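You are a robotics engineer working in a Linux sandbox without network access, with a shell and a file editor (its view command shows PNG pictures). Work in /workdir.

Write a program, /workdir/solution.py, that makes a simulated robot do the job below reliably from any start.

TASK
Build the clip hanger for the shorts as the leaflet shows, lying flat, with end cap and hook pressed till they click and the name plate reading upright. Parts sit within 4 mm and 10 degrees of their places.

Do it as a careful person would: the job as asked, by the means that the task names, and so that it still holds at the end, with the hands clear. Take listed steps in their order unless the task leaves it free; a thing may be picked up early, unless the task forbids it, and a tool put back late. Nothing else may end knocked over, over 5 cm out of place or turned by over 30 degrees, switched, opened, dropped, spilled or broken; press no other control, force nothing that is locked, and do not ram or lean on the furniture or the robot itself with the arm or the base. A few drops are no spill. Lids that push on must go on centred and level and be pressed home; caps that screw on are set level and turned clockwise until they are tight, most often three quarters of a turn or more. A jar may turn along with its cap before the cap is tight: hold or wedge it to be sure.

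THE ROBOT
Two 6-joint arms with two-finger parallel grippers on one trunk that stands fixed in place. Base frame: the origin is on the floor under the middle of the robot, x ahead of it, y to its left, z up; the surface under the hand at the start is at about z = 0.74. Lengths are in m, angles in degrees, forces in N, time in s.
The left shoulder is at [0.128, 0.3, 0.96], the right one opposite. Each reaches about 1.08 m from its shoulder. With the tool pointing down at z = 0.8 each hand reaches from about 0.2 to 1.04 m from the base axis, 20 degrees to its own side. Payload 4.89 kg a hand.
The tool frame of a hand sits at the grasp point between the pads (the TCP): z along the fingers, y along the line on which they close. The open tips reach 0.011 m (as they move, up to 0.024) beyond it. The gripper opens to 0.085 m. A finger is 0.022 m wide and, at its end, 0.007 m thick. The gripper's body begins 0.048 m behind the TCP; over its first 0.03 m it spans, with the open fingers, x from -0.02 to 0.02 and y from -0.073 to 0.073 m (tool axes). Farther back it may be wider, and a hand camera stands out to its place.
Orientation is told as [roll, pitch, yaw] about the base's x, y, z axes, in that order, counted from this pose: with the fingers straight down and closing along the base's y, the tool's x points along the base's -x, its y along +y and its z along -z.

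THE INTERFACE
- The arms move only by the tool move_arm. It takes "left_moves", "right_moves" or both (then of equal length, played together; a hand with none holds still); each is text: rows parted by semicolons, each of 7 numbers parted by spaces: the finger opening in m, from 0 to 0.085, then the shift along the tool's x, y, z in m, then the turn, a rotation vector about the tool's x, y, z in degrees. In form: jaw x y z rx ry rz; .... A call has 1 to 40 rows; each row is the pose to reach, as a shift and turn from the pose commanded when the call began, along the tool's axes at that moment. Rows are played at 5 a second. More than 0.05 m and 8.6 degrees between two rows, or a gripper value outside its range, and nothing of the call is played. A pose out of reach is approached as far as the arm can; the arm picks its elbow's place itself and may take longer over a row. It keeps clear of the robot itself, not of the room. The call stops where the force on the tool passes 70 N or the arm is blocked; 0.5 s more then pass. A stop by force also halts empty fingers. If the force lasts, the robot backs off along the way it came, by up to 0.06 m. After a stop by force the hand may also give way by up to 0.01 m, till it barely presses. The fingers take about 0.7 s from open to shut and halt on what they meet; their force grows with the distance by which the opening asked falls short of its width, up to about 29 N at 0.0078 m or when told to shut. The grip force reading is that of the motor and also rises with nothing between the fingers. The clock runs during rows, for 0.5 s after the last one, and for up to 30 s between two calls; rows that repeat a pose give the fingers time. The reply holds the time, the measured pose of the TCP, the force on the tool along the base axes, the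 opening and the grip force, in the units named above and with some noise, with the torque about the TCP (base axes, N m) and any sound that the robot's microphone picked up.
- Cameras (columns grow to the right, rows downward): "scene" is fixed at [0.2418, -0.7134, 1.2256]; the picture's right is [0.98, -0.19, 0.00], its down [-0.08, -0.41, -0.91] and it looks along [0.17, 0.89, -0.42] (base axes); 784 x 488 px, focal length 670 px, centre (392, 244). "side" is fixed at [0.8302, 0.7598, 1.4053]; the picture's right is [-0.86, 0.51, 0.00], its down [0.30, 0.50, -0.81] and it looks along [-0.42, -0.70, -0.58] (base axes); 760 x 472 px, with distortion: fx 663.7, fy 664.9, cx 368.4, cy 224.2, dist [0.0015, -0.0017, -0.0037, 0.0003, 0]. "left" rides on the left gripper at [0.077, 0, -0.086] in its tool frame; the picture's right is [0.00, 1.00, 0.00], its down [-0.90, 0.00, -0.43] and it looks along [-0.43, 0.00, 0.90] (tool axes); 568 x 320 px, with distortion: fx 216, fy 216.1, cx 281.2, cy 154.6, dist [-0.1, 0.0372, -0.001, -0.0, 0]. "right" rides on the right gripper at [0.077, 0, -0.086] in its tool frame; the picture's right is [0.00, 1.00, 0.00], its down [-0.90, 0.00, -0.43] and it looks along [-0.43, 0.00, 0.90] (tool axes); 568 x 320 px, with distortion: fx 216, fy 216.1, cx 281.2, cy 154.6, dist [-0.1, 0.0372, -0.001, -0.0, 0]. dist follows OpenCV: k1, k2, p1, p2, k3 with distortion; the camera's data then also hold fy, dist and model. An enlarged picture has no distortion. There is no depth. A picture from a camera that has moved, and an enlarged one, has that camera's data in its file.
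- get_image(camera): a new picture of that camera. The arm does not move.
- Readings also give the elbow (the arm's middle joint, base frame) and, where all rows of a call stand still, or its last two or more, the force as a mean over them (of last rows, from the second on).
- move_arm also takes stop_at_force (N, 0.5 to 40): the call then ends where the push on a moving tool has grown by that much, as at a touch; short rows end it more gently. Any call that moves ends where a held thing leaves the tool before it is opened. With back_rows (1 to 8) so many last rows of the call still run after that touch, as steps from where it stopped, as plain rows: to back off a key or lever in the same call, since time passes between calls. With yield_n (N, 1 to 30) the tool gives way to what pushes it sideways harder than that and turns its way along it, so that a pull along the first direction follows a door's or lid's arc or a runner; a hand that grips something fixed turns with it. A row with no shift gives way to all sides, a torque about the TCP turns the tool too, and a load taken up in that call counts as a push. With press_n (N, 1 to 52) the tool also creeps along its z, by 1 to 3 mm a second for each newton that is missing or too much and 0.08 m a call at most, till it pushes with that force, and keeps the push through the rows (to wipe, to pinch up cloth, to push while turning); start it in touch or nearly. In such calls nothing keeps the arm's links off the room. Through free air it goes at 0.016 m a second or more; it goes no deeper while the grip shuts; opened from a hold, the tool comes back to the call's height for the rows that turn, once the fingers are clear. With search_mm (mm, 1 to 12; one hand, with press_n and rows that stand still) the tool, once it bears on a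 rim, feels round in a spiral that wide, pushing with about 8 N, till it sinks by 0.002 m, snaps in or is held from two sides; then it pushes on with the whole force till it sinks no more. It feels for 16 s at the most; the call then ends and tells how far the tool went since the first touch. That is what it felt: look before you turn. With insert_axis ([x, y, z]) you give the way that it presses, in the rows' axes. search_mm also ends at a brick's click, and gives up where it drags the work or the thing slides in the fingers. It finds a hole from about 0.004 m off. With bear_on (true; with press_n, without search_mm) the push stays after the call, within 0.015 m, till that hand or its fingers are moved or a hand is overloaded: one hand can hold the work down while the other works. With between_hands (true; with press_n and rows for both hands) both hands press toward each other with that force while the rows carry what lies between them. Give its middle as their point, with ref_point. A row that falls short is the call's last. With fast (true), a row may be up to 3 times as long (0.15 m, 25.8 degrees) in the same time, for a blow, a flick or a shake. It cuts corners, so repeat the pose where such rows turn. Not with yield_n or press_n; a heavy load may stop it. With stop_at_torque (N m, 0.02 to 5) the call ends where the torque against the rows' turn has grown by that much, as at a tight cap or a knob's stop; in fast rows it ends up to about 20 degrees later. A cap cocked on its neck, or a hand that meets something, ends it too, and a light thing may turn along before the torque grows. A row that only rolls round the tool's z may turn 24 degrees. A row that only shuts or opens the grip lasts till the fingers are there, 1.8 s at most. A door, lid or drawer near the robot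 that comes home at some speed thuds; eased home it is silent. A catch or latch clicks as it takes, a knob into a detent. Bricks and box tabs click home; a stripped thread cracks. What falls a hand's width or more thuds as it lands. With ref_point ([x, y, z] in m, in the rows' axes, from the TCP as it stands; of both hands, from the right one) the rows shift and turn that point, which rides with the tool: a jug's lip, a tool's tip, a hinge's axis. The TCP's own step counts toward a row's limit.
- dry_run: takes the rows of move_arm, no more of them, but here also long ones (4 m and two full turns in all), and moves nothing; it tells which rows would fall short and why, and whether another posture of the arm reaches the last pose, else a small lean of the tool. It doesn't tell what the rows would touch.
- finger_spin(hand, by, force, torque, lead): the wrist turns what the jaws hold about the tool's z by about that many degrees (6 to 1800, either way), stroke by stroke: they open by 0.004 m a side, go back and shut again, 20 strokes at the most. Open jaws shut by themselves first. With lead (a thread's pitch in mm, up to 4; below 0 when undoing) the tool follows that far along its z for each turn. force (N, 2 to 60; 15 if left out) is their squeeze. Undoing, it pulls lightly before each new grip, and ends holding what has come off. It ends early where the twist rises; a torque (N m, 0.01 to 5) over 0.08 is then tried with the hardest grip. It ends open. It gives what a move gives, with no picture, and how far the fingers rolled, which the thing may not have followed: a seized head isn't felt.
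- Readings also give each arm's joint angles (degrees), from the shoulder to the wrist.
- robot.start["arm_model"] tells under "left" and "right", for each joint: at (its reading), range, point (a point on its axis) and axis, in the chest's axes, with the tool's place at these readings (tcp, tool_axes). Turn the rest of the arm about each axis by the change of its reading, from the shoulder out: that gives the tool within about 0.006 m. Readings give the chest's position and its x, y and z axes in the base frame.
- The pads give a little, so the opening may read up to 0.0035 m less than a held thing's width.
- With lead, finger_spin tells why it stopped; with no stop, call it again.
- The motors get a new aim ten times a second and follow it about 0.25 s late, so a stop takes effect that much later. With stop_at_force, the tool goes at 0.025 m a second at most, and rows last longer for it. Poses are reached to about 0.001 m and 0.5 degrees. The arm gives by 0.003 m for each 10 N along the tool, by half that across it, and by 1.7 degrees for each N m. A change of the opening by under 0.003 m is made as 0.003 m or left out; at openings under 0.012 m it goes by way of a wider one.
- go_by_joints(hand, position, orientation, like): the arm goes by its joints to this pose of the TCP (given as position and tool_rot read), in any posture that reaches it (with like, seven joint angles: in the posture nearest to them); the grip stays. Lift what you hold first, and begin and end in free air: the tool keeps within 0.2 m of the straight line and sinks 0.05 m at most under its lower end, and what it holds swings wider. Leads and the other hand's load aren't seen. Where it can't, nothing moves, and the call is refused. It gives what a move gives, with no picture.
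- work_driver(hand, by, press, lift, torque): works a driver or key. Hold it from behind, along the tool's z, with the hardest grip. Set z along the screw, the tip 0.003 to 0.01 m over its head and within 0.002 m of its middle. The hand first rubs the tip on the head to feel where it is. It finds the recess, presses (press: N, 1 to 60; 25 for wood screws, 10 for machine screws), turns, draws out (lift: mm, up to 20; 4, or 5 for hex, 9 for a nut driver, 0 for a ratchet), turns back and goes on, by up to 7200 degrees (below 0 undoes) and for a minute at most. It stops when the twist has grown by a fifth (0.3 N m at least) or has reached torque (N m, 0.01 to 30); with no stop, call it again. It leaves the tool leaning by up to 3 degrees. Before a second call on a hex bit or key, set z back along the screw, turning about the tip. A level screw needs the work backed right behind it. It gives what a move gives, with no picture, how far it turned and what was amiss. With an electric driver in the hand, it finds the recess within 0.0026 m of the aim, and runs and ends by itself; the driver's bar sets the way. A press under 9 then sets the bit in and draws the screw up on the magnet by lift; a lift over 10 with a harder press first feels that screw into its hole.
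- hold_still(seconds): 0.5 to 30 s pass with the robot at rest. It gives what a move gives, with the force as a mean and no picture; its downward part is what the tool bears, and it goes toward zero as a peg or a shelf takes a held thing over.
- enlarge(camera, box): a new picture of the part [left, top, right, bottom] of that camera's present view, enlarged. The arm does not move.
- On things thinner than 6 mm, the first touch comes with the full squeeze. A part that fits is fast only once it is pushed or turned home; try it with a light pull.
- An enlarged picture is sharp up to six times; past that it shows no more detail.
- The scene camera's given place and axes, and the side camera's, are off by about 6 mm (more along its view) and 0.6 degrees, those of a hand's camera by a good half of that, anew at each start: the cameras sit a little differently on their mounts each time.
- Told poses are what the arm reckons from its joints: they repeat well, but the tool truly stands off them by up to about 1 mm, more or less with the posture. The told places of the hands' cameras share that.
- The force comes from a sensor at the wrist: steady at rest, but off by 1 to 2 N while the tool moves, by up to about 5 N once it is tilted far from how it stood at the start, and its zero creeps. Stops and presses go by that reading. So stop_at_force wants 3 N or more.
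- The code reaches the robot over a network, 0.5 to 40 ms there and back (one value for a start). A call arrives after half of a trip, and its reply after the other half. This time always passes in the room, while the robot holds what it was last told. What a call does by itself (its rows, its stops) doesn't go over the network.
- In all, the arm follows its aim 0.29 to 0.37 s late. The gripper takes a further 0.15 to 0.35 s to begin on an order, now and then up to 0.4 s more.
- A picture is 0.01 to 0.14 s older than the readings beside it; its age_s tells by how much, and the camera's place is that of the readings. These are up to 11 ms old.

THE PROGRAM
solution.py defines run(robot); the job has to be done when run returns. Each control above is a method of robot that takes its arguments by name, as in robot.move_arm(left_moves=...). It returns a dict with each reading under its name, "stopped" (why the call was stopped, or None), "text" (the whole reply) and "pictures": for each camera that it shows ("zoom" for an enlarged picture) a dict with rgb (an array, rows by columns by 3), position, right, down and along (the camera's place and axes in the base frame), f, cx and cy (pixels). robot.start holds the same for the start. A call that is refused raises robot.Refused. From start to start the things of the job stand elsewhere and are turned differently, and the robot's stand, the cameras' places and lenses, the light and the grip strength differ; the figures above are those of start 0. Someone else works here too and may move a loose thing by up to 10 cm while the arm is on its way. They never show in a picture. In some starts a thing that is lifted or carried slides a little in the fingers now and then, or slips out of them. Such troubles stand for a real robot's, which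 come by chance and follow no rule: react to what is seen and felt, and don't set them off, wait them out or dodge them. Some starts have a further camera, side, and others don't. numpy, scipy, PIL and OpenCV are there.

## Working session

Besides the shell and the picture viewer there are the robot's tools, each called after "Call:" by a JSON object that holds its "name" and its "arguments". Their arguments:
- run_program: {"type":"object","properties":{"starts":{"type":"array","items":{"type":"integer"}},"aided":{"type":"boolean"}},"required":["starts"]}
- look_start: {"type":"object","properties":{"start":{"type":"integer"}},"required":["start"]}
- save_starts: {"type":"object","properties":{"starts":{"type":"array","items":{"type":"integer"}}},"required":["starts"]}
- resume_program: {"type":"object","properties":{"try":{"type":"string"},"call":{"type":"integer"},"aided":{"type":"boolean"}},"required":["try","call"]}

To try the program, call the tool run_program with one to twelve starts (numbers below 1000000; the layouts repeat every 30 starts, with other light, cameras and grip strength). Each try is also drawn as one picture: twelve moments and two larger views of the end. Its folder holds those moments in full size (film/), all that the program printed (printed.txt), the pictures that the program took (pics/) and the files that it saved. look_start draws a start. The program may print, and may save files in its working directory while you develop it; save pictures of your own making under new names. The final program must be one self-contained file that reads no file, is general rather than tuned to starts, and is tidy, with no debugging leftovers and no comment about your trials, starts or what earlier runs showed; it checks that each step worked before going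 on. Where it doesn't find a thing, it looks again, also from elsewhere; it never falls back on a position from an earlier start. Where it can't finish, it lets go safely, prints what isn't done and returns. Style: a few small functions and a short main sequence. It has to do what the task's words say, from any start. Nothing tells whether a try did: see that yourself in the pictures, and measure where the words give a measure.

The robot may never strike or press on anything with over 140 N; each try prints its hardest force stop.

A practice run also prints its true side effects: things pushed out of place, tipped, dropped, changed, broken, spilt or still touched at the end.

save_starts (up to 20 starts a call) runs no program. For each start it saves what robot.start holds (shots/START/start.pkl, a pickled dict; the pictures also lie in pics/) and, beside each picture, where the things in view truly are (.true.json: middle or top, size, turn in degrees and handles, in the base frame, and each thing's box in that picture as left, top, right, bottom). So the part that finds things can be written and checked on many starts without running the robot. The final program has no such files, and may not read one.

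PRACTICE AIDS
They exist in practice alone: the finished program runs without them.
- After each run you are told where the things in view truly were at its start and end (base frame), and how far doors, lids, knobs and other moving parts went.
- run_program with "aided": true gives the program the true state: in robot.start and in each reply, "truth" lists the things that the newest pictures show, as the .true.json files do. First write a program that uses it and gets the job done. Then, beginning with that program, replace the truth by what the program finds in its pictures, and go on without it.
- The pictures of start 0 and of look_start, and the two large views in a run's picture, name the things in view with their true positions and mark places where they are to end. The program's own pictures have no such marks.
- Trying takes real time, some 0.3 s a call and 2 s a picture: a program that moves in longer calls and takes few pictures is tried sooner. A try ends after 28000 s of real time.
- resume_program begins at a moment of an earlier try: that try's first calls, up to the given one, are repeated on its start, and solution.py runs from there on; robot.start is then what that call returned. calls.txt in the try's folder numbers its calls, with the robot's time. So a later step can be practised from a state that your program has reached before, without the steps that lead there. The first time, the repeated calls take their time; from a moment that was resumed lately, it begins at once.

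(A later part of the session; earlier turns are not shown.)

View /workdir/pics/cube15.png

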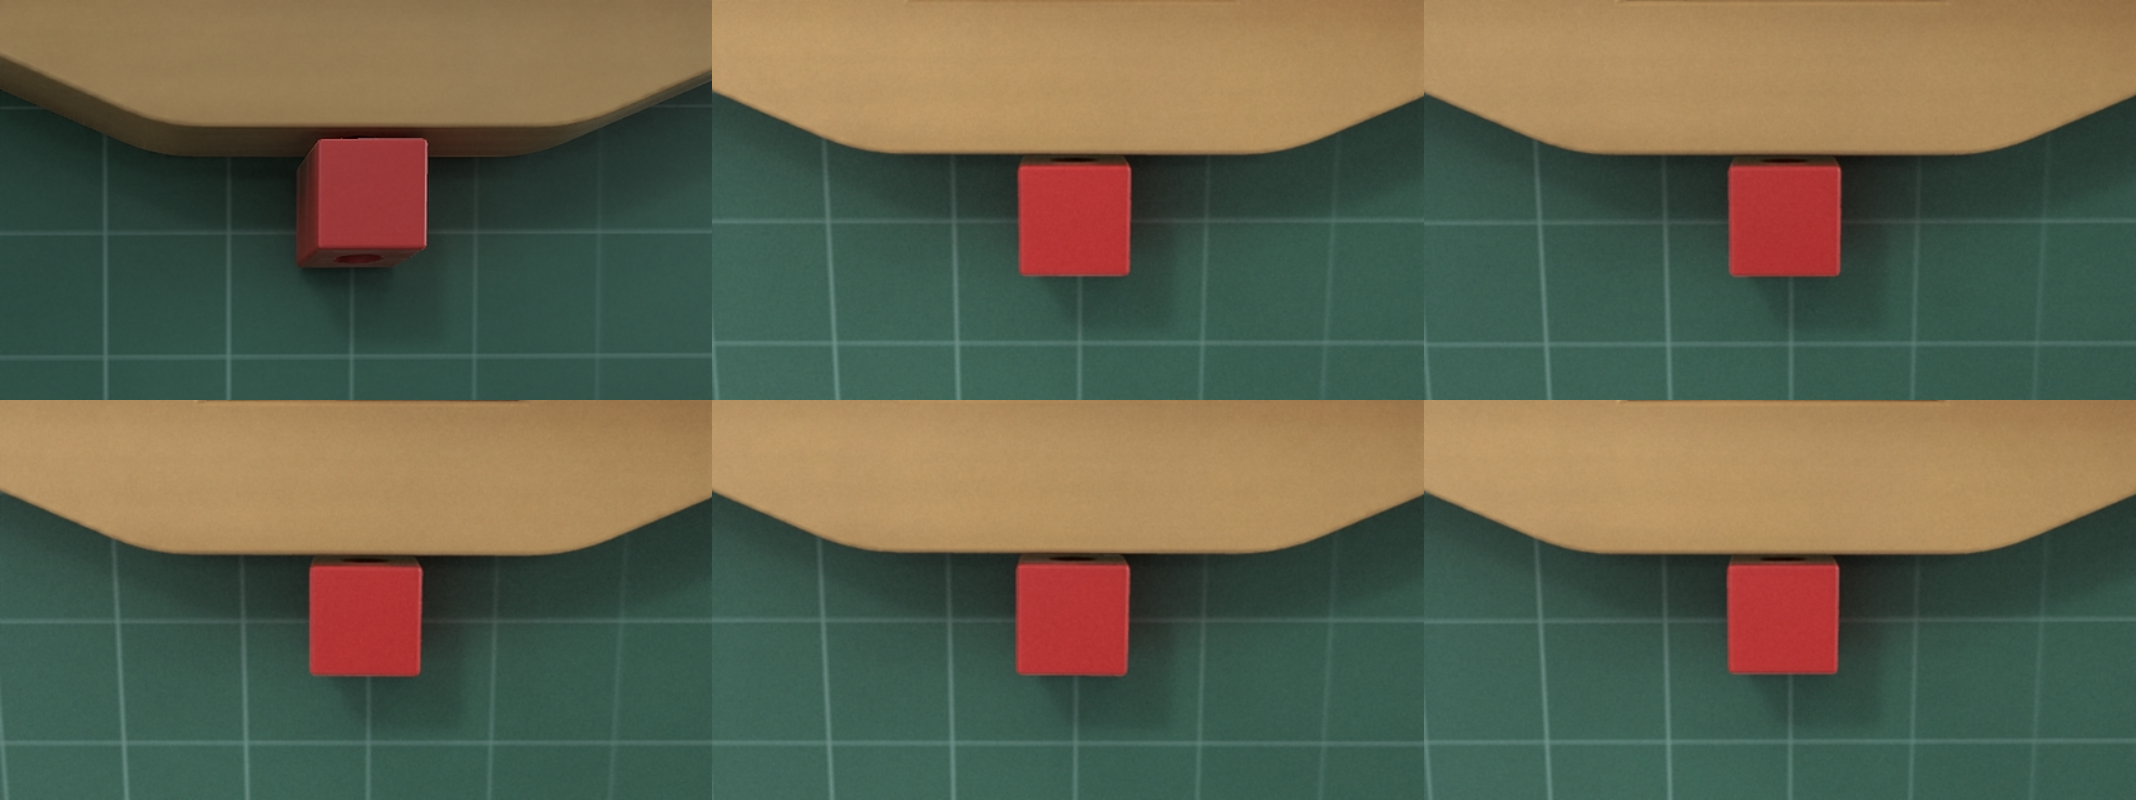

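```bash
cd /workdir; grep -v "^   survey" runs/024_start17/debug.txt | cut -c1-215 | sed -n 1,135p
```

```text
left mount [0.36, 1.45, -6.65, 0.33, 0.28, -0.19] mat [472.0, -76.0, 746.26, 0.01, 0.0, 0.0]
right mount [-0.28, -0.82, -4.21, 0.38, 0.28, -0.45] mat [472.0, -76.0, 744.92, -0.09, 0.0, 0.0]
survey  t=47/32
set_in sleeve t=67/62
  find frame (right) pic 17 sc 0.89 ag 1.00 [488.9 -70.7 752.9  -0.1  -0.   -0. ] 0.96 | true [490. -70. 754.] yaw -90.0 tilt 90 z [746. 762.] | seat err 
  find sleeve (right) pic 18 sc 0.00 ag 1.00 [366.1 -56.8 752.9  97.9   0.    0. ] 0.00 | true [417. -90. 754.] yaw 21.0 tilt 90 z [746. 762.] | seat err 
Looking again: the sleeve is not where it was
survey  t=88/62
set_in sleeve t=102/97
  find frame (right) pic 23 sc 0.89 ag 1.00 [488.8 -70.8 752.9  -0.1  -0.   -0. ] 0.93 | true [490. -70. 754.] yaw -90.0 tilt 90 z [746. 762.] | seat err 
  find sleeve (right) pic 24 sc 0.93 ag 1.00 [425.4 -98.3 752.9  89.6  -0.    0. ] 1.00 | true [427. -98. 754.] yaw 172.0 tilt 90 z [746. 762.] | seat err 
      t125 right [425.4 -98.3 747.9  89.6  -0.    0. ] err [-0.04  0.17 -0.02  0.11  0.1  -0.1 ] F [ 0.4 -0.3  0.6] w 25.6  
      t127 right [425.4 -98.3 747.9  89.6  -0.    0. ] err [-0.04  0.17  0.08  0.11  0.1  -0.1 ] F [ 0.1 -0.2  1.4] w 15.2  
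      t132 right [448.8 -70.7 755.   89.9   0.   -0. ] err [-0.2   0.81 -0.2  -0.19  0.1  -0.1 ] F [-0.1 -0.3  0.3] w 15.2  
      t134 right [448.8 -70.7 747.5  89.9   0.   -0. ] err [-0.16  0.54  0.6   0.11 -0.    0.2 ] F [0.9 0.1 0.3] w 15.2  
  find sleeve (right) pic 25 sc 0.93 ag 1.00 [447.7 -70.9 752.9  89.9   0.   -0. ] 1.00 | true [449. -70. 754.] yaw -178.0 tilt 90 z [746. 762.] | seat err [-0.2  1.   0. ]
set_in right clip t=140/97
  find frame (right) pic 26 sc 0.89 ag 1.00 [489.  -70.6 752.9  -0.1   0.   -0. ] 0.96 | true [490. -70. 754.] yaw -90.0 tilt 90 z [746. 762.] | seat err 
  find right clip (right) pic 27 sc 0.98 ag 0.86 [ 562.7 -363.5  752.9 -131.6   -0.     0. ] 0.97 | true [ 564. -363.  754.] yaw 138.0 tilt 0 z [746. 762.] | seat err 
      t154 right [ 574.  -350.8  747.9 -131.6   -0.     0. ] err [-0.07  0.04  0.08  0.02  0.   -0.  ] F [ 0.7 -0.5  0.7] w 31.5  
      t156 right [ 574.  -350.8  747.9 -131.6   -0.     0. ] err [-0.03  0.04  0.08  0.02 -0.1  -0.  ] F [ 0.4 -0.5  0.8] w 22.0  
      t164 right [ 421.8 -193.5  755.    -0.1    0.    -0. ] err [ 0.03  0.4   0.2  -0.12 -0.    0.3 ] F [0.1 0.2 0.5] w 22.0  
      t166 right [ 421.8 -193.5  747.5   -0.1    0.    -0. ] err [-0.15  0.23  0.6   0.38  0.2  -0.1 ] F [0.5 0.3 0.3] w 22.0  stopped in row 4 (right hand): the force on the tool changed by as muc
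  find right clip (right) pic 28 sc 0.97 ag 0.75 [ 438.4 -193.2  752.9    0.2   -0.     0. ] 0.97 | true [ 439. -193.  754.] yaw -90.0 tilt 0 z [746. 762.] | seat err [-0.4  0.3  0.3]
set_in left clip t=170/97
  find frame (left) pic 29 sc 0.93 ag 1.00 [489.7 -70.1 754.3   0.   -0.   -0. ] 0.95 | true [490. -70. 754.] yaw -90.0 tilt 90 z [746. 762.] | seat err 
  find left clip (left) pic 30 sc 0.97 ag 0.65 [348.  125.7 754.3  48.1  -0.    0. ] 0.97 | true [348. 126. 754.] yaw -42.0 tilt 0 z [746. 762.] | seat err 
      t187 left [336.6 113.  749.3  48.1  -0.    0. ] err [ 0.13 -0.01  0.14 -0.23  0.1  -0.2 ] F [-0.5 -0.4  0.3] w 31.5  
      t188 left [336.6 113.  749.3  48.1  -0.    0. ] err [ 0.13 -0.01  0.24  0.27  0.1  -0.2 ] F [-0.3  0.2  0.9] w 22.0  
      t194 left [422.8  52.9 756.5   0.   -0.   -0. ] err [ 0.07 -0.08  0.1   0.1   0.2   0.3 ] F [-0.2 -0.3 -0.7] w 22.0  
      t196 left [422.8  52.9 749.    0.   -0.   -0. ] err [ 0.14 -0.31  0.7   0.1  -0.2   0.  ] F [-0.3  0.   0.7] w 22.0  stopped in row 4 (left hand): the force on the tool changed by as much
  find left clip (left) pic 31 sc 0.98 ag 0.72 [440.2  52.3 754.3  -0.1  -0.   -0. ] 0.97 | true [440.  52. 754.] yaw -90.0 tilt 0 z [746. 762.] | seat err [ 0.5 -0.6 -0.1]
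lay_aside cube t=174/201
  find cube (right) pic 32 sc 0.92 ag 1.00 [ 459.1 -309.7  752.9   89.9   -0.     0. ] 1.00 | true [ 460. -310.  754.] yaw -90.0 tilt 90 z [746. 762.] | seat err 
      t214 right [ 463.9 -309.7  747.9   -0.1    0.     0. ] err [ 0.31 -0.1   0.08 -0.1  -0.1  -0.3 ] F [0.1 0.2 0.2] w 26.0  
      t215 right [ 463.9 -309.7  747.9   -0.1    0.     0. ] err [ 0.31 -0.1  -0.02 -0.1  -0.1  -0.3 ] F [0.5 0.3 0.4] w 16.0  
      t222 right [ 531.7 -311.2  755.9  -90.     0.     0. ] err [-0.04 -0.56  0.2  -0.1   0.1   0.  ] F [0.8 0.  0.5] w 16.0  
      t223 right [ 531.7 -311.2  747.4  -90.     0.     0. ] err [ 0.46  0.14  0.1  -0.1   0.1   0.  ] F [0.8 0.  0.4] w 16.0  
lay_aside name plate t=226/205
  find name plate (right) pic 34 sc 0.82 ag 0.78 [ 451.9 -246.8  750.9 -169.3   -0.     0. ] 1.00 | true [ 453. -247.  752.] yaw -169.0 tilt 0 z [746. 758.] | seat err 
      t235 right [ 451.9 -246.8  747.9  -79.3   -0.    -0. ] err [-0.17  0.29  0.18  0.17 -0.1   0.  ] F [ 0.5 -0.3  0.9] w 54.3  
      t237 right [ 451.9 -246.8  747.9  -79.3   -0.    -0. ] err [ 0.42 -0.25  0.28  0.17 -0.1   0.2 ] F [ 0.6 -0.3  2.8] w 43.5  
      t243 right [ 372.2 -245.8  756.2    0.     0.    -0. ] err [ 0.47 -0.27 -0.2  -0.   -0.1   0.2 ] F [0.6 0.  0.5] w 43.5  
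      t245 right [ 372.2 -245.8  747.7    0.     0.    -0. ] err [ 0.07  0.43  0.7  -0.   -0.1   0.2 ] F [0.5 0.2 0.7] w 43.5  stopped in row 4 (right hand): the force on the tool changed by as muc
thread rod t=247/205
  find frame (right) pic 35 sc 0.96 ag 1.00 [488.8 -70.7 752.9  -0.1  -0.   -0. ] 0.97 | true [490. -70. 754.] yaw -90.0 tilt 90 z [746. 762.] | seat err 
  find sleeve (right) pic 36 sc 0.92 ag 1.00 [448.  -69.9 752.9  89.9  -0.    0. ] 0.96 | true [449. -70. 754.] yaw 180.0 tilt 90 z [746. 762.] | seat err [ 0.8  0.8 -0. ]
  find right clip (right) pic 37 sc 0.98 ag 0.75 [ 438.3 -193.5  752.9    0.2   -0.     0. ] 0.97 | true [ 439. -193.  754.] yaw -90.0 tilt 0 z [746. 762.] | seat err [-0.4  0.1  0.2]
  find left clip (right) pic 38 sc 0.96 ag 0.70 [439.7  51.4 752.9  -0.3  -0.   -0. ] 0.97 | true [440.  52. 754.] yaw -90.0 tilt 0 z [746. 762.] | seat err [ 0.7 -0.9 -0.2]
  find rod (right) pic 39 sc 0.79 ag 0.88 [311.2 -91.  757.9  90.2   0.    0. ] 0.60 [311.2 -89.  759.4  90.    0.2  -0.9] 0.82 | true [312. -89. 759.] yaw -180.0 tilt 90 z [752. 766.] | seat err 
      t270 right [ 311.4 -138.   752.4   90.2    0.     0. ] err [ 0.19 -0.59  0.38  0.02  0.1  -0.2 ] F [ 0.4 -0.2  0.8] w 22.4  
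      t271 right [ 311.4 -138.   752.4   90.2    0.     0. ] err [ 0.19 -0.59  0.38  0.02  0.1  -0.2 ] F [ 0.3 -0.5  0.6] w 5.5  
      t281 left [469.   73.3 776.3  -0.1  -0.   -0. ] err [-0.28  0.98 -1.76  0.28  0.1   0.2 ] F [-0.5  0.5 -0.4] w 0.0  
      t282 left [469.   73.3 763.9  -0.1  -0.   -0. ] err [ 0.12 -0.42  0.98 -0.22  0.1   0.2 ] F [0.2 0.3 1.5] w 0.0  
      t284 left [469.1  73.2 764.2  -0.1   0.    0.1] err [ 0.49 -0.59 -2.42 -0.16  0.07  0.14] F [-3.5  1.7 11.2] w 0.0  
      t288 right [ 448.3 -446.   747.8   89.9    0.    -0. ] err [-0.06  0.34  0.4  -0.12  0.1   0.  ] F [ 0.2  0.  -0.5] w 5.5  
      t290 right [ 448.6 -242.   747.8   89.9    0.    -0. ] err [-195.26    0.15   -0.2    -0.12    0.1     0.  ] F [ 0.  -0.2 -0.6] w 5.5  stopped in row 4 (right hand): the force on the tool changed by as muc
      t298 right [ 448.6 -242.   747.8   89.4    0.    -0. ] err [-65.2   -0.54   0.4    0.38   0.2    0.  ] F [ 0.  -2.2 -0.1] w 5.5  stopped in row 29 (right hand): the force on the tool changed by as mu
      t302 right [ 448.6 -242.   747.8   89.9   -0.5   -0. ] err [-65.17   0.21   0.27  -0.22  -0.1    0.2 ] F [ 0.6 -1.4 -0.1] w 5.5  stopped in row 3 (right hand): the force on the tool changed by as muc
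      t305 right [ 448.6 -242.   747.8   89.9    0.5   -0. ] err [-64.95   0.23  -0.17  -0.22  -0.2    0.  ] F [ 0.5 -1.  -0.4] w 5.5  stopped in row 3 (right hand): the force on the tool changed by as muc
      t308 right [ 448.6 -242.   747.8   90.4    0.    -0. ] err [-65.15   0.25  -0.6    0.08   0.3   -0.1 ] F [ 1.2 -1.  -0.9] w 5.5  stopped in row 3 (right hand): the force on the tool changed by as muc
      t311 right [ 448.6 -242.   747.8   89.4   -0.5   -0. ] err [-64.69  -0.7    0.36   0.28   0.2    0.1 ] F [ 0.5  0.  -2.1] w 5.5  stopped in row 3 (right hand): the force on the tool changed by as muc
      t315 right [ 448.6 -242.   747.8   89.4    0.5   -0. ] err [-64.75  -0.64   0.14  -0.12  -0.2    0.  ] F [ 0.5 -1.2 -0.7] w 5.5  stopped in row 3 (right hand): the force on the tool changed by as muc
      t318 right [ 448.6 -242.   747.8   90.4   -0.5   -0. ] err [-64.31   0.65   0.16  -0.22  -0.    -0.1 ] F [ 0.8  0.  -2.5] w 5.5  stopped in row 3 (right hand): the force on the tool changed by as muc
      t321 right [ 448.6 -242.   747.8   90.4    0.5   -0. ] err [-64.05   0.73  -0.06  -0.12  -0.2    0.1 ] F [ 0.8 -0.9 -0.6] w 5.5  stopped in row 3 (right hand): the force on the tool changed by as muc
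      t324 right [ 448.6 -242.   747.8   88.9    0.    -0. ] err [-64.28  -1.23   0.     0.28   0.4   -0.1 ] F [-0.3 -1.2 -0.3] w 5.5  stopped in row 3 (right hand): the force on the tool changed by as muc
      t328 right [ 448.6 -242.   747.8   89.9   -1.    -0. ] err [-64.14  -0.32   1.02  -0.22   0.1   -0.1 ] F [ 0.6 -0.8 -2.5] w 5.5  stopped in row 3 (right hand): the force on the tool changed by as muc
      t331 right [ 448.6 -242.   747.8   89.9    1.    -0. ] err [-64.01  -0.07  -0.82   0.18  -0.3   -0.  ] F [ 0.8 -1.  -1. ] w 5.5  stopped in row 3 (right hand): the force on the tool changed by as muc
      t334 right [ 448.6 -242.   747.8   90.9    0.    -0. ] err [-64.15   1.19   0.4    0.08   0.1    0.1 ] F [ 0.8 -1.7 -1.7] w 5.5  stopped in row 3 (right hand): the force on the tool changed by as muc
      t337 right [ 448.6 -242.   747.8   88.9   -0.5   -0. ] err [-64.15  -0.74   0.26  -0.02   0.1   -0.1 ] F [ 0.4 -0.6 -1.8] w 5.5  stopped in row 3 (right hand): the force on the tool changed by as muc
      t340 right [ 448.6 -242.   747.8   88.9    0.5   -0. ] err [-63.44  -0.99  -0.35  -0.12  -0.2    0.2 ] F [ 0.5  0.  -2. ] w 5.5  stopped in row 3 (right hand): the force on the tool changed by as muc
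      t344 right [ 448.6 -242.   747.8   89.4   -1.    -0. ] err [-63.27  -0.47   0.61   0.08   0.4   -0.1 ] F [ 0.7 -1.6 -1.8] w 5.5  stopped in row 3 (right hand): the force on the tool changed by as muc
      t347 right [ 448.6 -242.   747.8   89.4    1.    -0. ] err [-63.47  -0.32  -0.91  -0.02  -0.4    0.  ] F [-0.1 -0.9 -0.1] w 5.5  stopped in row 3 (right hand): the force on the tool changed by as muc
      t350 right [ 448.6 -242.   747.8   90.4   -1.    -0. ] err [-63.35   0.52   0.81  -0.22   0.6    0.1 ] F [-0.2 -1.3 -1.6] w 5.5  stopped in row 3 (right hand): the force on the tool changed by as muc
      t354 right [ 448.6 -242.   747.8   90.4    1.    -0. ] err [-63.52   0.44  -1.01   0.18  -0.5   -0.1 ] F [ 1.3 -0.2 -1.1] w 5.5  stopped in row 3 (right hand): the force on the tool changed by as muc
      t357 right [ 448.6 -242.   747.8   90.9   -0.5   -0. ] err [-63.47   1.08   0.35  -0.52   0.4    0.1 ] F [ 0.3 -0.7 -1.9] w 5.5  stopped in row 3 (right hand): the force on the tool changed by as muc
      t360 right [ 448.6 -242.   747.8   90.9    0.5   -0. ] err [-63.25   1.05  -0.65   0.38  -0.4   -0.2 ] F [ 1.  -2.1 -2.3] w 5.5  stopped in row 3 (right hand): the force on the tool changed by as muc
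Looking again: the part does not go in
      t376 right [ 311.4 -138.   760.4   90.2    0.     0. ] err [-0.25 -0.35  0.08  0.02  0.2  -0.1 ] F [ 0.5 -0.4 -0.6] w 5.5  
      t377 right [ 311.4 -138.   751.9   90.2    0.     0. ] err [-0.35 -0.21  2.98  0.12  0.2  -0.  ] F [ 0.2  0.4 -0.6] w 5.5  stopped in row 4 (right hand): the force on the tool changed by as muc
survey  t=384/369
thread rod t=397/393
  find frame (right) pic 45 sc 0.95 ag 1.00 [488.  -69.4 752.9  -0.7  -0.   -0. ] 0.96 | true [489. -69. 754.] yaw -91.0 tilt 90 z [746. 762.] | seat err 
  find sleeve (right) pic 46 sc 0.92 ag 1.00 [445.5 -70.6 752.9  89.7   0.   -0. ] 0.99 | true [447. -70. 754.] yaw 180.0 tilt 90 z [746. 762.] | seat err [-1.8  2.5  0.4]
Looking again: the sleeve is off its place
survey  t=414/393
set_in sleeve t=427/423
  find frame (right) pic 51 sc 0.96 ag 1.00 [488.  -69.2 752.9  -0.7  -0.   -0. ] 0.96 | true [489. -69. 754.] yaw -91.0 tilt 90 z [746. 762.] | seat err 
  find sleeve (right) pic 52 sc 0.91 ag 1.00 [445.7 -70.6 752.9  89.7  -0.    0. ] 1.00 | true [447. -70. 754.] yaw 180.0 tilt 90 z [746. 762.] | seat err 
      t453 right [445.7 -70.6 747.9  89.7  -0.    0. ] err [-0.09 -0.08 -0.22  0.14  0.   -0.1 ] F [ 0.  -0.1  0.2] w 26.4  
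      t454 right [445.7 -70.6 747.9  89.7  -0.    0. ] err [-0.09  0.02 -0.12  0.14  0.   -0.1 ] F [-0.2 -0.6  1.6] w 15.2  
      t456 right [448.  -68.7 748.8  89.3   0.   -0. ] err [-0.35 -0.1  -0.5   0.01 -0.   -0.1 ] F [ 0.2 -0.1 -0.3] w 15.2  
      t457 right [448.  -68.7 747.3  89.3   0.   -0. ] err [-0.25 -0.2   0.2   0.01 -0.   -0.1 ] F [-0.7  0.2  1.7] w 15.2  stopped in row 2 (right hand): the force on the tool changed by as muc
  find sleeve (right) pic 53 sc 0.92 ag 1.00 [447.7 -69.7 752.9  89.1  -0.    0. ] 0.95 | true [449. -68. 754.] yaw 180.0 tilt 90 z [746. 762.] | seat err [-1.   0.3 -0.2]
thread rod t=463/423
  find frame (right) pic 54 sc 0.96 ag 1.00 [488.3 -69.2 752.9  -0.7   0.   -0. ] 0.91 | true [489. -69. 754.] yaw -91.0 tilt 90 z [746. 762.] | seat err 
  find sleeve (right) pic 55 sc 0.92 ag 1.00 [447.4 -69.5 752.9  89.1  -0.    0. ] 0.98 | true [449. -68. 754.] yaw 180.0 tilt 90 z [746. 762.] | seat err [-0.8  0.9 -0.2]
  find right clip (right) pic 56 sc 0.97 ag 0.75 [ 436.6 -192.1  752.9   -0.4    0.     0. ] 0.97 | true [ 438. -192.  754.] yaw -91.0 tilt 0 z [746. 762.] | seat err [-0.2 -0.6  0.3]
  find left clip (right) pic 57 sc 0.98 ag 0.71 [440.2  54.9 752.9   0.   -0.   -0. ] 0.96 | true [440.  56. 754.] yaw -90.0 tilt 0 z [746. 762.] | seat err [0.4 0.4 0.7]
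  find rod (right) pic 58 sc 0.74 ag 0.90 [311.2 -91.6 757.9  90.1   0.    0. ] 0.59 [311.5 -89.4 759.4  90.1   0.2   0.2] 0.85 | true [312. -91. 759.] yaw -180.0 tilt 90 z [752. 766.] | seat err 
      t486 right [ 311.3 -138.6  752.4   90.1    0.     0. ] err [-0.23 -0.01  0.38 -0.02 -0.3   0.1 ] F [ 0.3 -0.4  0.6] w 22.4  
      t487 right [ 311.3 -138.6  752.4   90.1    0.     0. ] err [-0.23 -0.01  0.38 -0.02 -0.3   0.1 ] F [ 0.3 -0.7  0.3] w 5.5  
      t496 left [470.1  75.1 776.3  -0.7   0.   -0. ] err [-0.01 -0.35 -0.06 -0.11 -0.1   0.  ] F [ 0.  -0.3  0.2] w 0.0  
      t498 left [470.1  75.1 763.9  -0.7   0.   -0. ] err [ 0.58  0.25  0.28 -0.11 -0.1   0.  ] F [ 0.1 -0.4  1.6] w 0.0  
      t500 left [470.2  75.1 764.   -0.7  -0.   -0. ] err [ 0.27  0.02 -2.01 -0.07  0.03  0.1 ] F [-2.3  1.5 10.4] w 0.0  
      t503 right [ 443.8 -444.4  747.8   89.3    0.     0. ] err [-0.1   0.22 -0.1  -0.11 -0.   -0.1 ] F [ 0.9 -0.5 -0.6] w 5.5  
      t514 right [ 446.2 -240.4  747.8   89.3    0.     0. ] err [-0.09  0.59 -0.3  -0.11 -0.   -0.1 ] F [ 1.6 -1.3 -0.8] w 5.5  
      t520 right [ 444.8 -356.7  747.4   89.3    0.     0. ] err [-0.02  0.61  0.08  0.09  0.2   0.2 ] F [ 0.3 -0.2  0. ] w 23.9  
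      t521 right [ 444.8 -356.7  747.4   89.3    0.     0. ] err [ 0.39 -0.48  0.18  0.09  0.2   0.2 ] F [ 0.2 -0.3 -0.4] w 14.1  
      t528 right [ 446.2 -239.7  747.4   89.3    0.     0. ] err [-0.01 -0.5   0.08 -0.01 -0.   -0.1 ] F [ 0.3 -0.4  0.4] w 14.1  
      t530 right [ 446.3 -233.7  747.4   89.3    0.     0. ] err [-1.9  -0.35  0.48 -0.01  0.2  -0.1 ] F [ 0.3 -1.1  0.3] w 14.1  stopped in row 5 (right hand): the force on the tool changed by as muc
press_cap end cap t=532/533
  find frame (left) pic 60 sc 0.94 ag 1.00 [488.9 -68.6 754.3  -0.6  -0.   -0. ] 0.96 | true [489. -69. 754.] yaw -91.0 tilt 90 z [746. 762.] | seat err 
  find end cap (left) pic 61 sc 0.97 ag 0.67 [372.8 180.3 753.1  90.    0.    0. ] 0.79 | true [373. 181. 753.] yaw 90.0 tilt 90 z [746. 759.] | seat err 
      t549 left [372.8 184.3 748.3  90.    0.    0. ] err [-0.47  0.09  0.34  0.05 -0.    0.2 ] F [0.4 0.  0.7] w 25.3  
      t550 left [372.8 184.3 748.3  90.    0.    0. ] err [-0.47  0.09  0.34  0.05 -0.    0.2 ] F [ 0.3 -0.2  0.7] w 15.6  
      t557 right [ 446.9 -257.2  774.9   89.4    0.    -0. ] err [ 0.13 -0.05  0.18  0.13 -0.1   0.2 ] F [0.5 0.  0. ] w 0.0  
      t560 right [ 446.9 -257.2  748.8   89.4    0.    -0. ] err [-0.17 -0.09 -0.16  0.13 -0.1   0.1 ] F [0.1 0.  0. ] w 0.0  
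      t561 right [ 446.9 -251.2  748.8   89.4    0.    -0. ] err [-0.38  0.51 -0.26  0.13 -0.1   0.2 ] F [ 0.3 -0.4  0. ] w 0.0  
      t564 left [451.  114.8 749.8  89.4   0.   -0. ] err [ 0.12 -0.03 -0.   -0.27 -0.1   0.  ] F [-0.3  0.1  0.9] w 15.6  
      t567 left [450.8 102.8 749.8  89.4   0.   -0. ] err [-0.18 -0.27 -0.   -0.27 -0.1   0.  ] F [-0.3  0.6 -0.1] w 15.6  
      t568 left [450.8  99.8 749.8  89.4   0.   -0. ] err [ 0.82  0.01 -0.1   0.33 -0.1   0.  ] F [ 0.2  0.  -0.5] w 15.6  
      t570 left [450.8  97.8 749.8  89.4   0.   -0. ] err [ 0.22  0.08 -0.5   0.23 -0.1   0.  ] F [ 0.1  0.1 -0.5] w 15.6  
      t571 left [450.8  95.8 749.8  89.4   0.   -0. ] err [ 1.    0.27 -0.4   0.33 -0.3   0.  ] F [0.8 3.2 0.2] w 15.6  
      t572 left [450.7  93.8 749.8  89.4   0.   -0. ] err [ 2.22  0.06 -0.3   0.33 -0.1   0.  ] F [0.6 6.  0.5] w 15.6  
      t573 left [450.7  91.8 749.8  89.4   0.   -0. ] err [ 3.3   0.05 -0.8   0.33 -0.3   0.  ] F [0.6 9.4 1.2] w 15.6  
      t575 left [450.7  89.8 749.8  89.4   0.   -0. ] err [ 3.84  0.13 -0.5   0.23 -0.4   0.  ] F [ 0.5 11.2  0.5] w 15.6 snap 
      t576 left [450.8  95.8 749.8  89.4   0.   -0. ] err [ 0.48  0.02 -0.    0.23 -0.   -0.1 ] F [-0.2  1.8  0.1] w 15.6  
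set_in cube t=581/579
  find frame (right) pic 62 sc 0.92 ag 1.00 [488.5 -71.4 752.9  -0.7  -0.   -0. ] 0.96 | true [490. -71. 754.] yaw -91.0 tilt 90 z [746. 762.] | seat err 
  find cube (right) pic 63 sc 0.94 ag 1.00 [ 531.9 -305.8  752.9   89.9   -0.     0. ] 1.00 | true [ 533. -305.  754.] yaw 180.0 tilt 90 z [746. 762.] | seat err 
      t600 right [ 531.9 -310.3  747.9  -90.1    0.    -0. ] err [ 0.11  0.16 -0.02  0.03 -0.1  -0.3 ] F [0.  0.  0.4] w 25.6  
      t601 right [ 531.9 -310.3  747.9  -90.1    0.    -0. ] err [ 0.11  0.16 -0.02  0.03 -0.1  -0.3 ] F [-0.2  0.1  0.1] w 16.0  
      t609 right [552.6 -72.2 754.9  -0.7  -0.   -0. ] err [ 0.24 -0.01  0.1  -0.1  -0.2   0.  ] F [0.2 0.1 0.2] w 16.0  
      t610 right [552.6 -72.2 747.4  -0.7  -0.   -0. ] err [-0.06 -0.01  0.3  -0.1  -0.2   0.  ] F [0.2 0.1 1. ] w 16.0  
```

```bash
cd /workdir; for s in 0 19 10 35 8 34; do echo == $s; grep -v "^   survey" runs/024_start$s/debug.txt | cut -c1-215 | grep -B7 -A7 "^Looking"; done
```

```text
== 0
  find frame (right) pic 20 sc 0.89 ag 1.00 [440.2  80.  753.7  -0.   -0.   -0. ] 0.97 | true [440.  80. 754.] yaw -90.0 tilt 90 z [746. 762.] | seat err 
  find right clip (right) pic 21 sc 0.76 ag 0.87 [226.2 -75.1 753.7 -93.9   0.   -0. ] 0.98 | true [226. -75. 754.] yaw 176.0 tilt 0 z [746. 762.] | seat err 
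      t118 right [227.4 -58.1 748.7 -93.9   0.   -0. ] err [-0.22  0.19  0.22 -0.08 -0.    0.  ] F [ 0.3 -0.3 -0.1] w 32.3  
      t120 right [227.4 -58.1 748.7 -93.9   0.   -0. ] err [-0.22  0.19  0.12 -0.08 -0.    0.  ] F [ 0.3 -0.2 -0.3] w 22.1  
      t128 right [372.9 -42.9 755.8  -0.   -0.   -0. ] err [ 0.    0.09 -0.3   0.25  0.   -0.1 ] F [ 0.4 -0.5 -0.2] w 22.1  
      t129 right [372.9 -42.9 748.3  -0.   -0.   -0. ] err [-0.1  -0.01  0.1   0.25  0.   -0.1 ] F [ 0.3 -0.5 -0.3] w 22.1  
  find right clip (right) pic 22 sc 0.96 ag 0.75 [391.5 -42.  753.7   0.3  -0.   -0. ] 0.97 | true [391. -43. 754.] yaw -90.0 tilt 0 z [746. 762.] | seat err [1.4 0.9 0.4]
Looking again: the right clip is off its place
survey  t=138/58
set_in right clip t=151/146
  find frame (right) pic 27 sc 0.92 ag 1.00 [440.3  80.  753.7  -0.   -0.   -0. ] 0.97 | true [440.  80. 754.] yaw -90.0 tilt 90 z [746. 762.] | seat err 
  find right clip (right) pic 28 sc 0.98 ag 0.75 [391.4 -42.3 753.7   0.3  -0.   -0. ] 0.97 | true [391. -43. 754.] yaw -90.0 tilt 0 z [746. 762.] | seat err 
      t171 right [374.4 -42.4 748.7   0.3  -0.   -0. ] err [-0.5  -0.14  0.02  0.15  0.1   0.1 ] F [0.5 0.4 0.6] w 32.3  
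      t173 right [374.4 -42.4 748.7   0.3  -0.   -0. ] err [-0.5  -0.14 -0.08  0.15  0.1   0.1 ] F [0.2 0.6 0. ] w 22.1  
      t174 right [372.8 -43.  749.6  -0.   -0.   -0. ] err [0.09 0.46 0.   0.01 0.1  0.1 ] F [0.7 0.4 0. ] w 22.1  
== 19
      t132 right [ 423.4 -142.7  748.8    0.2   -0.    -0. ] err [ 0.4  -0.27  0.8  -0.12 -0.3  -0.3 ] F [ 0.4 -0.6  1.6] w 22.0  
  find right clip (right) pic 22 sc 0.96 ag 0.76 [ 440.9 -143.2  754.6   -0.    -0.    -0. ] 0.97 | true [ 441. -143.  754.] yaw -90.0 tilt 0 z [746. 762.] | seat err [ 0.8 -0.6 -0.2]
set_in left clip t=137/62
  find frame (left) pic 23 sc 0.93 ag 1.00 [489.7 -20.3 753.6  -0.   -0.   -0. ] 0.97 | true [490. -20. 754.] yaw -90.0 tilt 90 z [746. 762.] | seat err 
  find left clip (left) pic 24 sc 0.98 ag 0.79 [663.8 125.6 753.6 -95.2  -0.    0. ] 0.97 | true [664. 126. 754.] yaw 175.0 tilt 0 z [746. 762.] | seat err 
      t155 left [665.3 142.5 748.6 -95.2  -0.    0. ] err [ 0.09 -0.13 -0.17  0.08 -0.2  -0.  ] F [-0.3  0.7  0.8] w 31.9  
      t157 left [665.3 142.5 748.6 -95.2  -0.    0. ] err [ 0.19 -0.12 -0.17  0.08 -0.2  -0.  ] F [-0.3  0.9  0.7] w 0.0  
Looking again: the left hand missed its grip
survey  t=141/164
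set_in left clip t=177/172
  find frame (left) pic 29 sc 0.93 ag 1.00 [489.5 -20.6 753.6  -0.   -0.   -0. ] 0.96 | true [490. -20. 754.] yaw -90.0 tilt 90 z [746. 762.] | seat err 
  find left clip (left) pic 30 sc 0.98 ag 0.74 [ 579.9  146.6  753.6 -135.    -0.     0. ] 0.97 | true [580. 147. 754.] yaw 135.0 tilt 0 z [746. 762.] | seat err 
      t207 left [ 592.   158.7  748.6 -135.    -0.     0. ] err [ 0.28  0.04 -0.07 -0.11  0.2   0.1 ] F [-0.3  1.1  1. ] w 32.3  
      t209 left [ 592.   158.7  748.6 -135.    -0.     0. ] err [ 0.37 -0.11 -0.07 -0.11 -0.2  -0.1 ] F [-0.6  1.   1.1] w 22.0  
      t218 left [422.9 102.4 755.5  -0.   -0.   -0. ] err [ 0.16  0.05 -0.1   0.13  0.    0.  ] F [-0.3  0.9  0.8] w 22.0  
== 10
      t126 right [ 422.6 -142.6  747.8    0.    -0.    -0. ] err [ 0.22 -0.28  0.2  -0.03 -0.2   0.  ] F [-0.1 -0.9  0.3] w 22.1  stopped in row 4 (right hand): the force on the tool changed by as muc
  find right clip (right) pic 22 sc 0.95 ag 0.76 [ 439.6 -142.7  753.5   -0.    -0.     0. ] 0.97 | true [ 440. -143.  754.] yaw -90.0 tilt 0 z [746. 762.] | seat err [ 0.6 -0.1 -0.1]
set_in left clip t=130/60
  find frame (left) pic 23 sc 0.93 ag 1.00 [490.  -20.  753.7   0.   -0.   -0. ] 0.97 | true [490. -20. 754.] yaw -90.0 tilt 90 z [746. 762.] | seat err 
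  find left clip (left) pic 24 sc 0.95 ag 0.76 [373.7 335.8 753.7  54.9   0.    0. ] 0.68 | true [374. 336. 752.] yaw -35.0 tilt 8 z [740. 764.] | seat err 
      t147 left [363.9 321.9 748.7  54.9   0.    0. ] err [-0.2  -0.04 -0.45 -0.03 -0.1  -0.1 ] F [0.2 0.1 0.4] w 31.7  
      t150 left [363.9 321.9 748.7  54.9   0.    0. ] err [-0.23 -0.11 -0.25 -0.03  0.3  -0.2 ] F [0.4 0.4 0.9] w 22.1  
Looking again: the left hand lost its load
survey  t=134/157
set_in left clip t=170/165
  find frame (left) pic 29 sc 0.92 ag 1.00 [490.  -20.2 753.7   0.   -0.   -0. ] 0.98 | true [490. -20. 754.] yaw -90.0 tilt 90 z [746. 762.] | seat err 
  find left clip (left) pic 30 sc 0.97 ag 0.69 [419.7 163.  753.7  16.4  -0.   -0. ] 0.88 | true [419. 163. 754.] yaw -74.0 tilt 0 z [746. 762.] | seat err 
      t194 left [403.4 158.2 748.7  16.4  -0.   -0. ] err [ 0.21  0.41 -0.05  0.1   0.    0.  ] F [-0.1  0.4  0.5] w 32.0  
      t196 left [403.4 158.2 748.7  16.4  -0.   -0. ] err [ 0.21  0.41 -0.05  0.1   0.    0.  ] F [-0.3  0.3  0.7] w 22.1  
      t202 left [423.1 102.8 755.6   0.   -0.   -0. ] err [ 0.17 -0.37  0.1  -0.33  0.   -0.2 ] F [0.  0.  0.2] w 22.1  
== 35
      t164 left [373.6 102.8 755.7  -0.1  -0.    0. ] err [0.5  0.25 0.4  0.16 0.   0.3 ] F [-0.3  0.2  0.5] w 22.0  
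      t166 left [373.6 102.8 748.2  -0.1  -0.    0. ] err [0.6  0.15 4.   0.16 0.   0.3 ] F [-0.3  0.3  0.6] w 22.0  stopped in row 4 (left hand): the force on the tool changed by as much
  find left clip (left) pic 25 sc 0.97 ag 0.73 [390.6 103.2 754.3   0.   -0.   -0. ] 0.97 | true [390. 103. 754.] yaw -90.0 tilt 0 z [746. 762.] | seat err [0.4 0.4 0.1]
lay_aside cube t=137/170
  find cube (right) pic 26 sc 0.94 ag 1.00 [ 410.4 -259.9  754.2   90.    -0.    -0. ] 1.00 | true [ 410. -260.  754.] yaw -90.0 tilt 90 z [746. 762.] | seat err 
      t184 right [ 405.6 -259.9  749.2   -0.    -0.     0. ] err [ 0.31  0.56 -0.14 -0.07  0.1   0.1 ] F [ 0.5 -0.1  0.1] w 25.9  
      t186 right [ 405.6 -259.9  749.2   -0.    -0.     0. ] err [ 0.31  0.56 -0.14 -0.07  0.1   0.1 ] F [ 0.4 -0.2 -0.1] w 15.8  
Looking again: the right hand lost its load
survey  t=192/174
lay_aside cube t=206/201
  find cube (right) pic 32 sc 0.93 ag 1.00 [ 432.6 -260.9  754.2  151.6   -0.    -0. ] 1.00 | true [ 432. -261.  754.] yaw -118.0 tilt 90 z [746. 762.] | seat err 
      t223 right [ 436.8 -263.2  749.2  -28.4    0.     0. ] err [-0.31  0.31 -0.04  0.07 -0.   -0.1 ] F [ 0.2 -0.5  1.2] w 26.3  
      t225 right [ 436.8 -263.2  749.2  -28.4    0.     0. ] err [-0.31  0.31  0.16  0.07 -0.   -0.1 ] F [ 0.8 -0.1  0.6] w 15.8  
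Looking again: the right hand lost its load
survey  t=231/201
thread rod t=245/240
  find frame (right) pic 38 sc 0.97 ag 1.00 [440.1 -19.9 754.2   0.   -0.    0. ] 0.94 | true [440. -20. 754.] yaw -90.0 tilt 90 z [746. 762.] | seat err 
  find sleeve (right) pic 39 sc 0.91 ag 1.00 [400.1 -20.6 754.2  90.1  -0.   -0. ] 0.96 | true [400. -21. 754.] yaw 179.0 tilt 90 z [746. 762.] | seat err [-0.7 -0.   0. ]
  find right clip (right) pic 40 sc 0.96 ag 0.75 [ 390.2 -142.9  754.2   -0.    -0.    -0. ] 0.97 | true [ 390. -143.  754.] yaw -90.0 tilt 0 z [746. 762.] | seat err [ 0.1 -0.  -0.1]
  find left clip (right) pic 41 sc 0.98 ag 0.73 [390.9 103.6 754.2   0.1  -0.   -0. ] 0.98 | true [390. 103. 754.] yaw -90.0 tilt 0 z [746. 762.] | seat err [0.9 0.5 0.1]
  find rod (right) pic 42 sc 0.88 ag 0.84 [262.7 -39.6 759.2  90.1   0.    0. ] 0.90 [262.7 -39.6 759.2  90.1   0.    0.5] 0.90 | true [262. -40. 759.] yaw -180.0 tilt 90 z [752. 766.] | seat err 
== 8
      t94 right [366.3  60.2 748.1  90.   -0.    0. ] err [ 0.26 -0.07  0.04  0.1  -0.4  -0.  ] F [-0.1 -0.4  0.7] w 15.2  
      t100 right [449.2  30.9 755.1  90.    0.   -0. ] err [-0.06  0.15 -0.1   0.06  0.2   0.  ] F [-0.7 -0.5  0.3] w 15.2  
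      t102 right [449.2  30.9 747.6  90.    0.   -0. ] err [-0.18  0.05  2.5  -0.04 -0.    0.  ] F [ 0.1 -0.6  1.5] w 15.2  stopped in row 4 (right hand): the force on the tool changed by as muc
  find sleeve (right) pic 19 sc 0.94 ag 1.00 [448.6  30.7 753.1  90.   -0.   -0. ] 1.00 | true [449.  30. 754.] yaw -178.0 tilt 90 z [746. 762.] | seat err [ 0.1  0.6 -0. ]
set_in right clip t=108/61
  find frame (right) pic 20 sc 0.90 ag 1.00 [489.2  30.3 753.1   0.   -0.    0. ] 0.96 | true [490.  30. 754.] yaw -90.0 tilt 90 z [746. 762.] | seat err 
  find right clip (right) pic 21 sc 0.11 ag 0.09 [ 494.6 -234.8  753.1   12.     0.     0. ] 0.13 | true [ 454. -246.  754.] yaw 111.0 tilt 0 z [746. 762.] | seat err 
Looking again: the right clip is not where it was
survey  t=118/61
set_in right clip t=131/126
  find frame (right) pic 26 sc 0.90 ag 1.00 [489.6  30.5 753.1  -0.   -0.   -0. ] 0.94 | true [490.  30. 754.] yaw -90.0 tilt 90 z [746. 762.] | seat err 
  find right clip (right) pic 27 sc 0.97 ag 0.78 [ 454.1 -246.2  753.1 -159.1   -0.     0. ] 0.96 | true [ 454. -246.  754.] yaw 111.0 tilt 0 z [746. 762.] | seat err 
lay_aside right clip t=148/126
  find right clip (right) pic 28 sc 0.97 ag 0.79 [ 454.1 -246.1  753.1 -159.1   -0.     0. ] 0.96 | true [ 454. -246.  754.] yaw 111.0 tilt 0 z [746. 762.] | seat err 
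      t156 right [ 448.7 -248.2  748.1   20.9    0.    -0. ] err [-0.2  -0.47 -0.16 -0.01  0.2   0.1 ] F [0.  0.3 1. ] w 31.5  
== 34
      t153 left [ 651.9  275.5  749.6 -119.4   -0.     0. ] err [-0.28  0.19 -0.41  0.17  0.1  -0.  ] F [-0.8  0.4  1.2] w 32.3  
      t154 left [ 651.9  275.5  749.6 -119.4   -0.     0. ] err [-0.28  0.19 -0.51  0.17  0.1  -0.  ] F [-0.4  0.4  1.2] w 22.0  
      t163 left [522.5  53.3 756.1  -0.   -0.   -0. ] err [-0.13  0.07  0.3  -0.1   0.    0.1 ] F [ 0.2 -0.1  0.3] w 22.0  
      t165 left [522.5  53.3 748.6  -0.   -0.   -0. ] err [-0.47 -0.23  0.4  -0.1   0.1   0.1 ] F [-0.5  0.2  1.9] w 22.0  
  find left clip (left) pic 25 sc 0.97 ag 0.64 [540.2  53.5 754.6  -0.2   0.    0. ] 0.94 | true [540.  54. 754.] yaw -90.0 tilt 0 z [746. 762.] | seat err [ 0.4  0.2 -0.2]
lay_aside cube t=137/170
  find cube (right) pic 26 sc 0.00 ag 1.00 [ 547.3 -322.   753.3  171.     0.     0. ] 0.00 | true [ 518. -279.  754.] yaw -109.0 tilt 90 z [746. 762.] | seat err 
Looking again: the cube is not where it was
survey  t=180/174
lay_aside cube t=194/190
  find cube (right) pic 31 sc 0.96 ag 1.00 [ 517.3 -278.8  753.3  160.9    0.     0. ] 1.00 | true [ 518. -279.  754.] yaw -109.0 tilt 90 z [746. 762.] | seat err 
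      t214 right [ 512.7 -277.2  748.3  -19.1   -0.    -0. ] err [-0.19 -0.17  0.4   0.01  0.2  -0.2 ] F [0.7 1.  1.2] w 25.5  
      t216 right [ 512.7 -277.2  748.3  -19.1   -0.    -0. ] err [-0.15 -0.06  0.4   0.01  0.2   0.3 ] F [0.9 0.6 1.2] w 16.1  
      t222 right [ 475.8 -271.   756.7  -90.     0.     0. ] err [-0.27 -0.32 -0.    0.1   0.    0.3 ] F [0.8 0.9 1. ] w 16.1  
      t223 right [ 475.8 -271.   748.2  -90.     0.     0. ] err [ 0.13  0.34 -0.2   0.1   0.    0.2 ] F [0.7 0.7 2.4] w 16.1  
```

```bash
cd /workdir; for d in runs/021_* runs/024_*; do echo "== $d $(grep -h 'right mount' $d/debug.txt | sed 's/.*mat//')"; awk '/^thread/{f=1} /^press_cap|^survey/{f=0} f' $d/debug.txt | grep "right.*stopped in row" | sed 's/stopped.*//' | awk '{print}' | cut -c1-140 | awk -F'err' '{split($2,a,/[][ ]+/); if (a[2]<-3) printf "%s ", a[2]} END{print ""}'; done
```

```text
== runs/021_start1  [480.0, -26.0, 746.15, -0.0, 0.0, 0.0]

== runs/021_start10  [480.0, -20.0, 745.43, 0.02, 0.0, 0.0]
-195.93 -195.23 -65.48 -51.22 
== runs/021_start11  [428.0, -16.0, 745.21, 0.06, 0.0, 0.0]
-78.82 -80.17 -81.9 -84.92 -86.62 -64.45 -65.54 -67.11 -69.55 
== runs/021_start12  [528.0, -16.0, 746.25, 0.06, 0.0, 0.0]
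-75.57 -71.59 -70.99 
== runs/021_start13  [480.0, -22.0, 745.54, -0.04, 0.0, 0.0]
-168.43 -167.24 -167.15 -163.31 -160.18 -158.92 -158.86 -158.41 -156.4 -153.05 -152.51 -151.68 -149.98 -149.97 -149.86 -149.62 -147.29 -144.45 -143.17 -142.05 -142.2 -169.84 -169.04 -166.25 -165.5 -164.23 -163.93 -163.3 -161.46 -161.17 -160.48 -110.05 -109.86 -112.75 -87.33 -89.57 -91.77 -93.12 -95.89 -98.2 -87.49 -89.68 
== runs/021_start14  [520.0, -18.0, 746.03, 0.12, 0.0, 0.0]
-196.39 
== runs/021_start15  [676.0, -68.0, 746.82, 0.12, 0.0, 0.0]

== runs/021_start16  [428.0, -68.0, 746.56, 0.0, 0.0, 0.0]
-102.01 -94.09 -95.41 -72.69 -74.11 -77.06 -73.46 -63.61 -65.33 -59.19 
== runs/021_start2  [484.0, 20.0, 745.27, -0.03, 0.0, 0.0]
-65.07 -65.38 -64.67 -63.37 -63.38 -62.85 -62.13 -62.04 -61.9 -61.98 -61.45 -61.24 -61.14 -61.26 -60.66 -60.29 -60.06 -60.35 -60.11 -59.93 -60.06 
== runs/021_start7  [432.0, 22.0, 746.77, 0.1, 0.0, 0.0]

== runs/021_start8  [472.0, 22.0, 745.52, 0.08, 0.0, 0.0]

== runs/021_start9  [424.0, -22.0, 746.26, 0.03, 0.0, 0.0]
-99.87 
== runs/024_start0  [420.0, 78.0, 745.68, -0.05, 0.0, 0.0]
-60.65 -63.3 -65.9 -59.77 -61.04 -56.24 
== runs/024_start10  [480.0, -20.0, 745.53, 0.01, 0.0, 0.0]
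-36.07 
== runs/024_start13  [480.0, -22.0, 745.32, -0.05, 0.0, 0.0]
-49.25 -49.92 -49.74 -50.75 -50.72 -47.97 -5.75 
== runs/024_start15  [676.0, -68.0, 745.74, -0.02, 0.0, 0.0]

== runs/024_start17  [472.0, -76.0, 744.92, -0.09, 0.0, 0.0]
-195.26 -65.2 -65.17 -64.95 -65.15 -64.69 -64.75 -64.31 -64.05 -64.28 -64.14 -64.01 -64.15 -64.15 -63.44 -63.27 -63.47 -63.35 -63.52 -63.47 -63.25 
== runs/024_start18  [472.0, 30.0, 746.6, 0.03, 0.0, 0.0]
-65.24 -65.09 -65.15 -64.99 -64.81 -64.9 -64.67 -64.35 -64.17 -64.1 -64.09 
== runs/024_start19  [484.0, -24.0, 746.56, 0.09, 0.0, 0.0]

== runs/024_start3  [480.0, 30.0, 745.68, -0.02, 0.0, 0.0]

== runs/024_start34  [576.0, -76.0, 745.3, -0.05, 0.0, 0.0]

== runs/024_start35  [420.0, -22.0, 746.24, 0.05, 0.0, 0.0]

== runs/024_start7  [432.0, 22.0, 746.29, -0.01, 0.0, 0.0]

== runs/024_start8  [472.0, 22.0, 745.06, -0.01, 0.0, 0.0]
-73.5 -42.7 -43.81 -45.42 -46.85 
```

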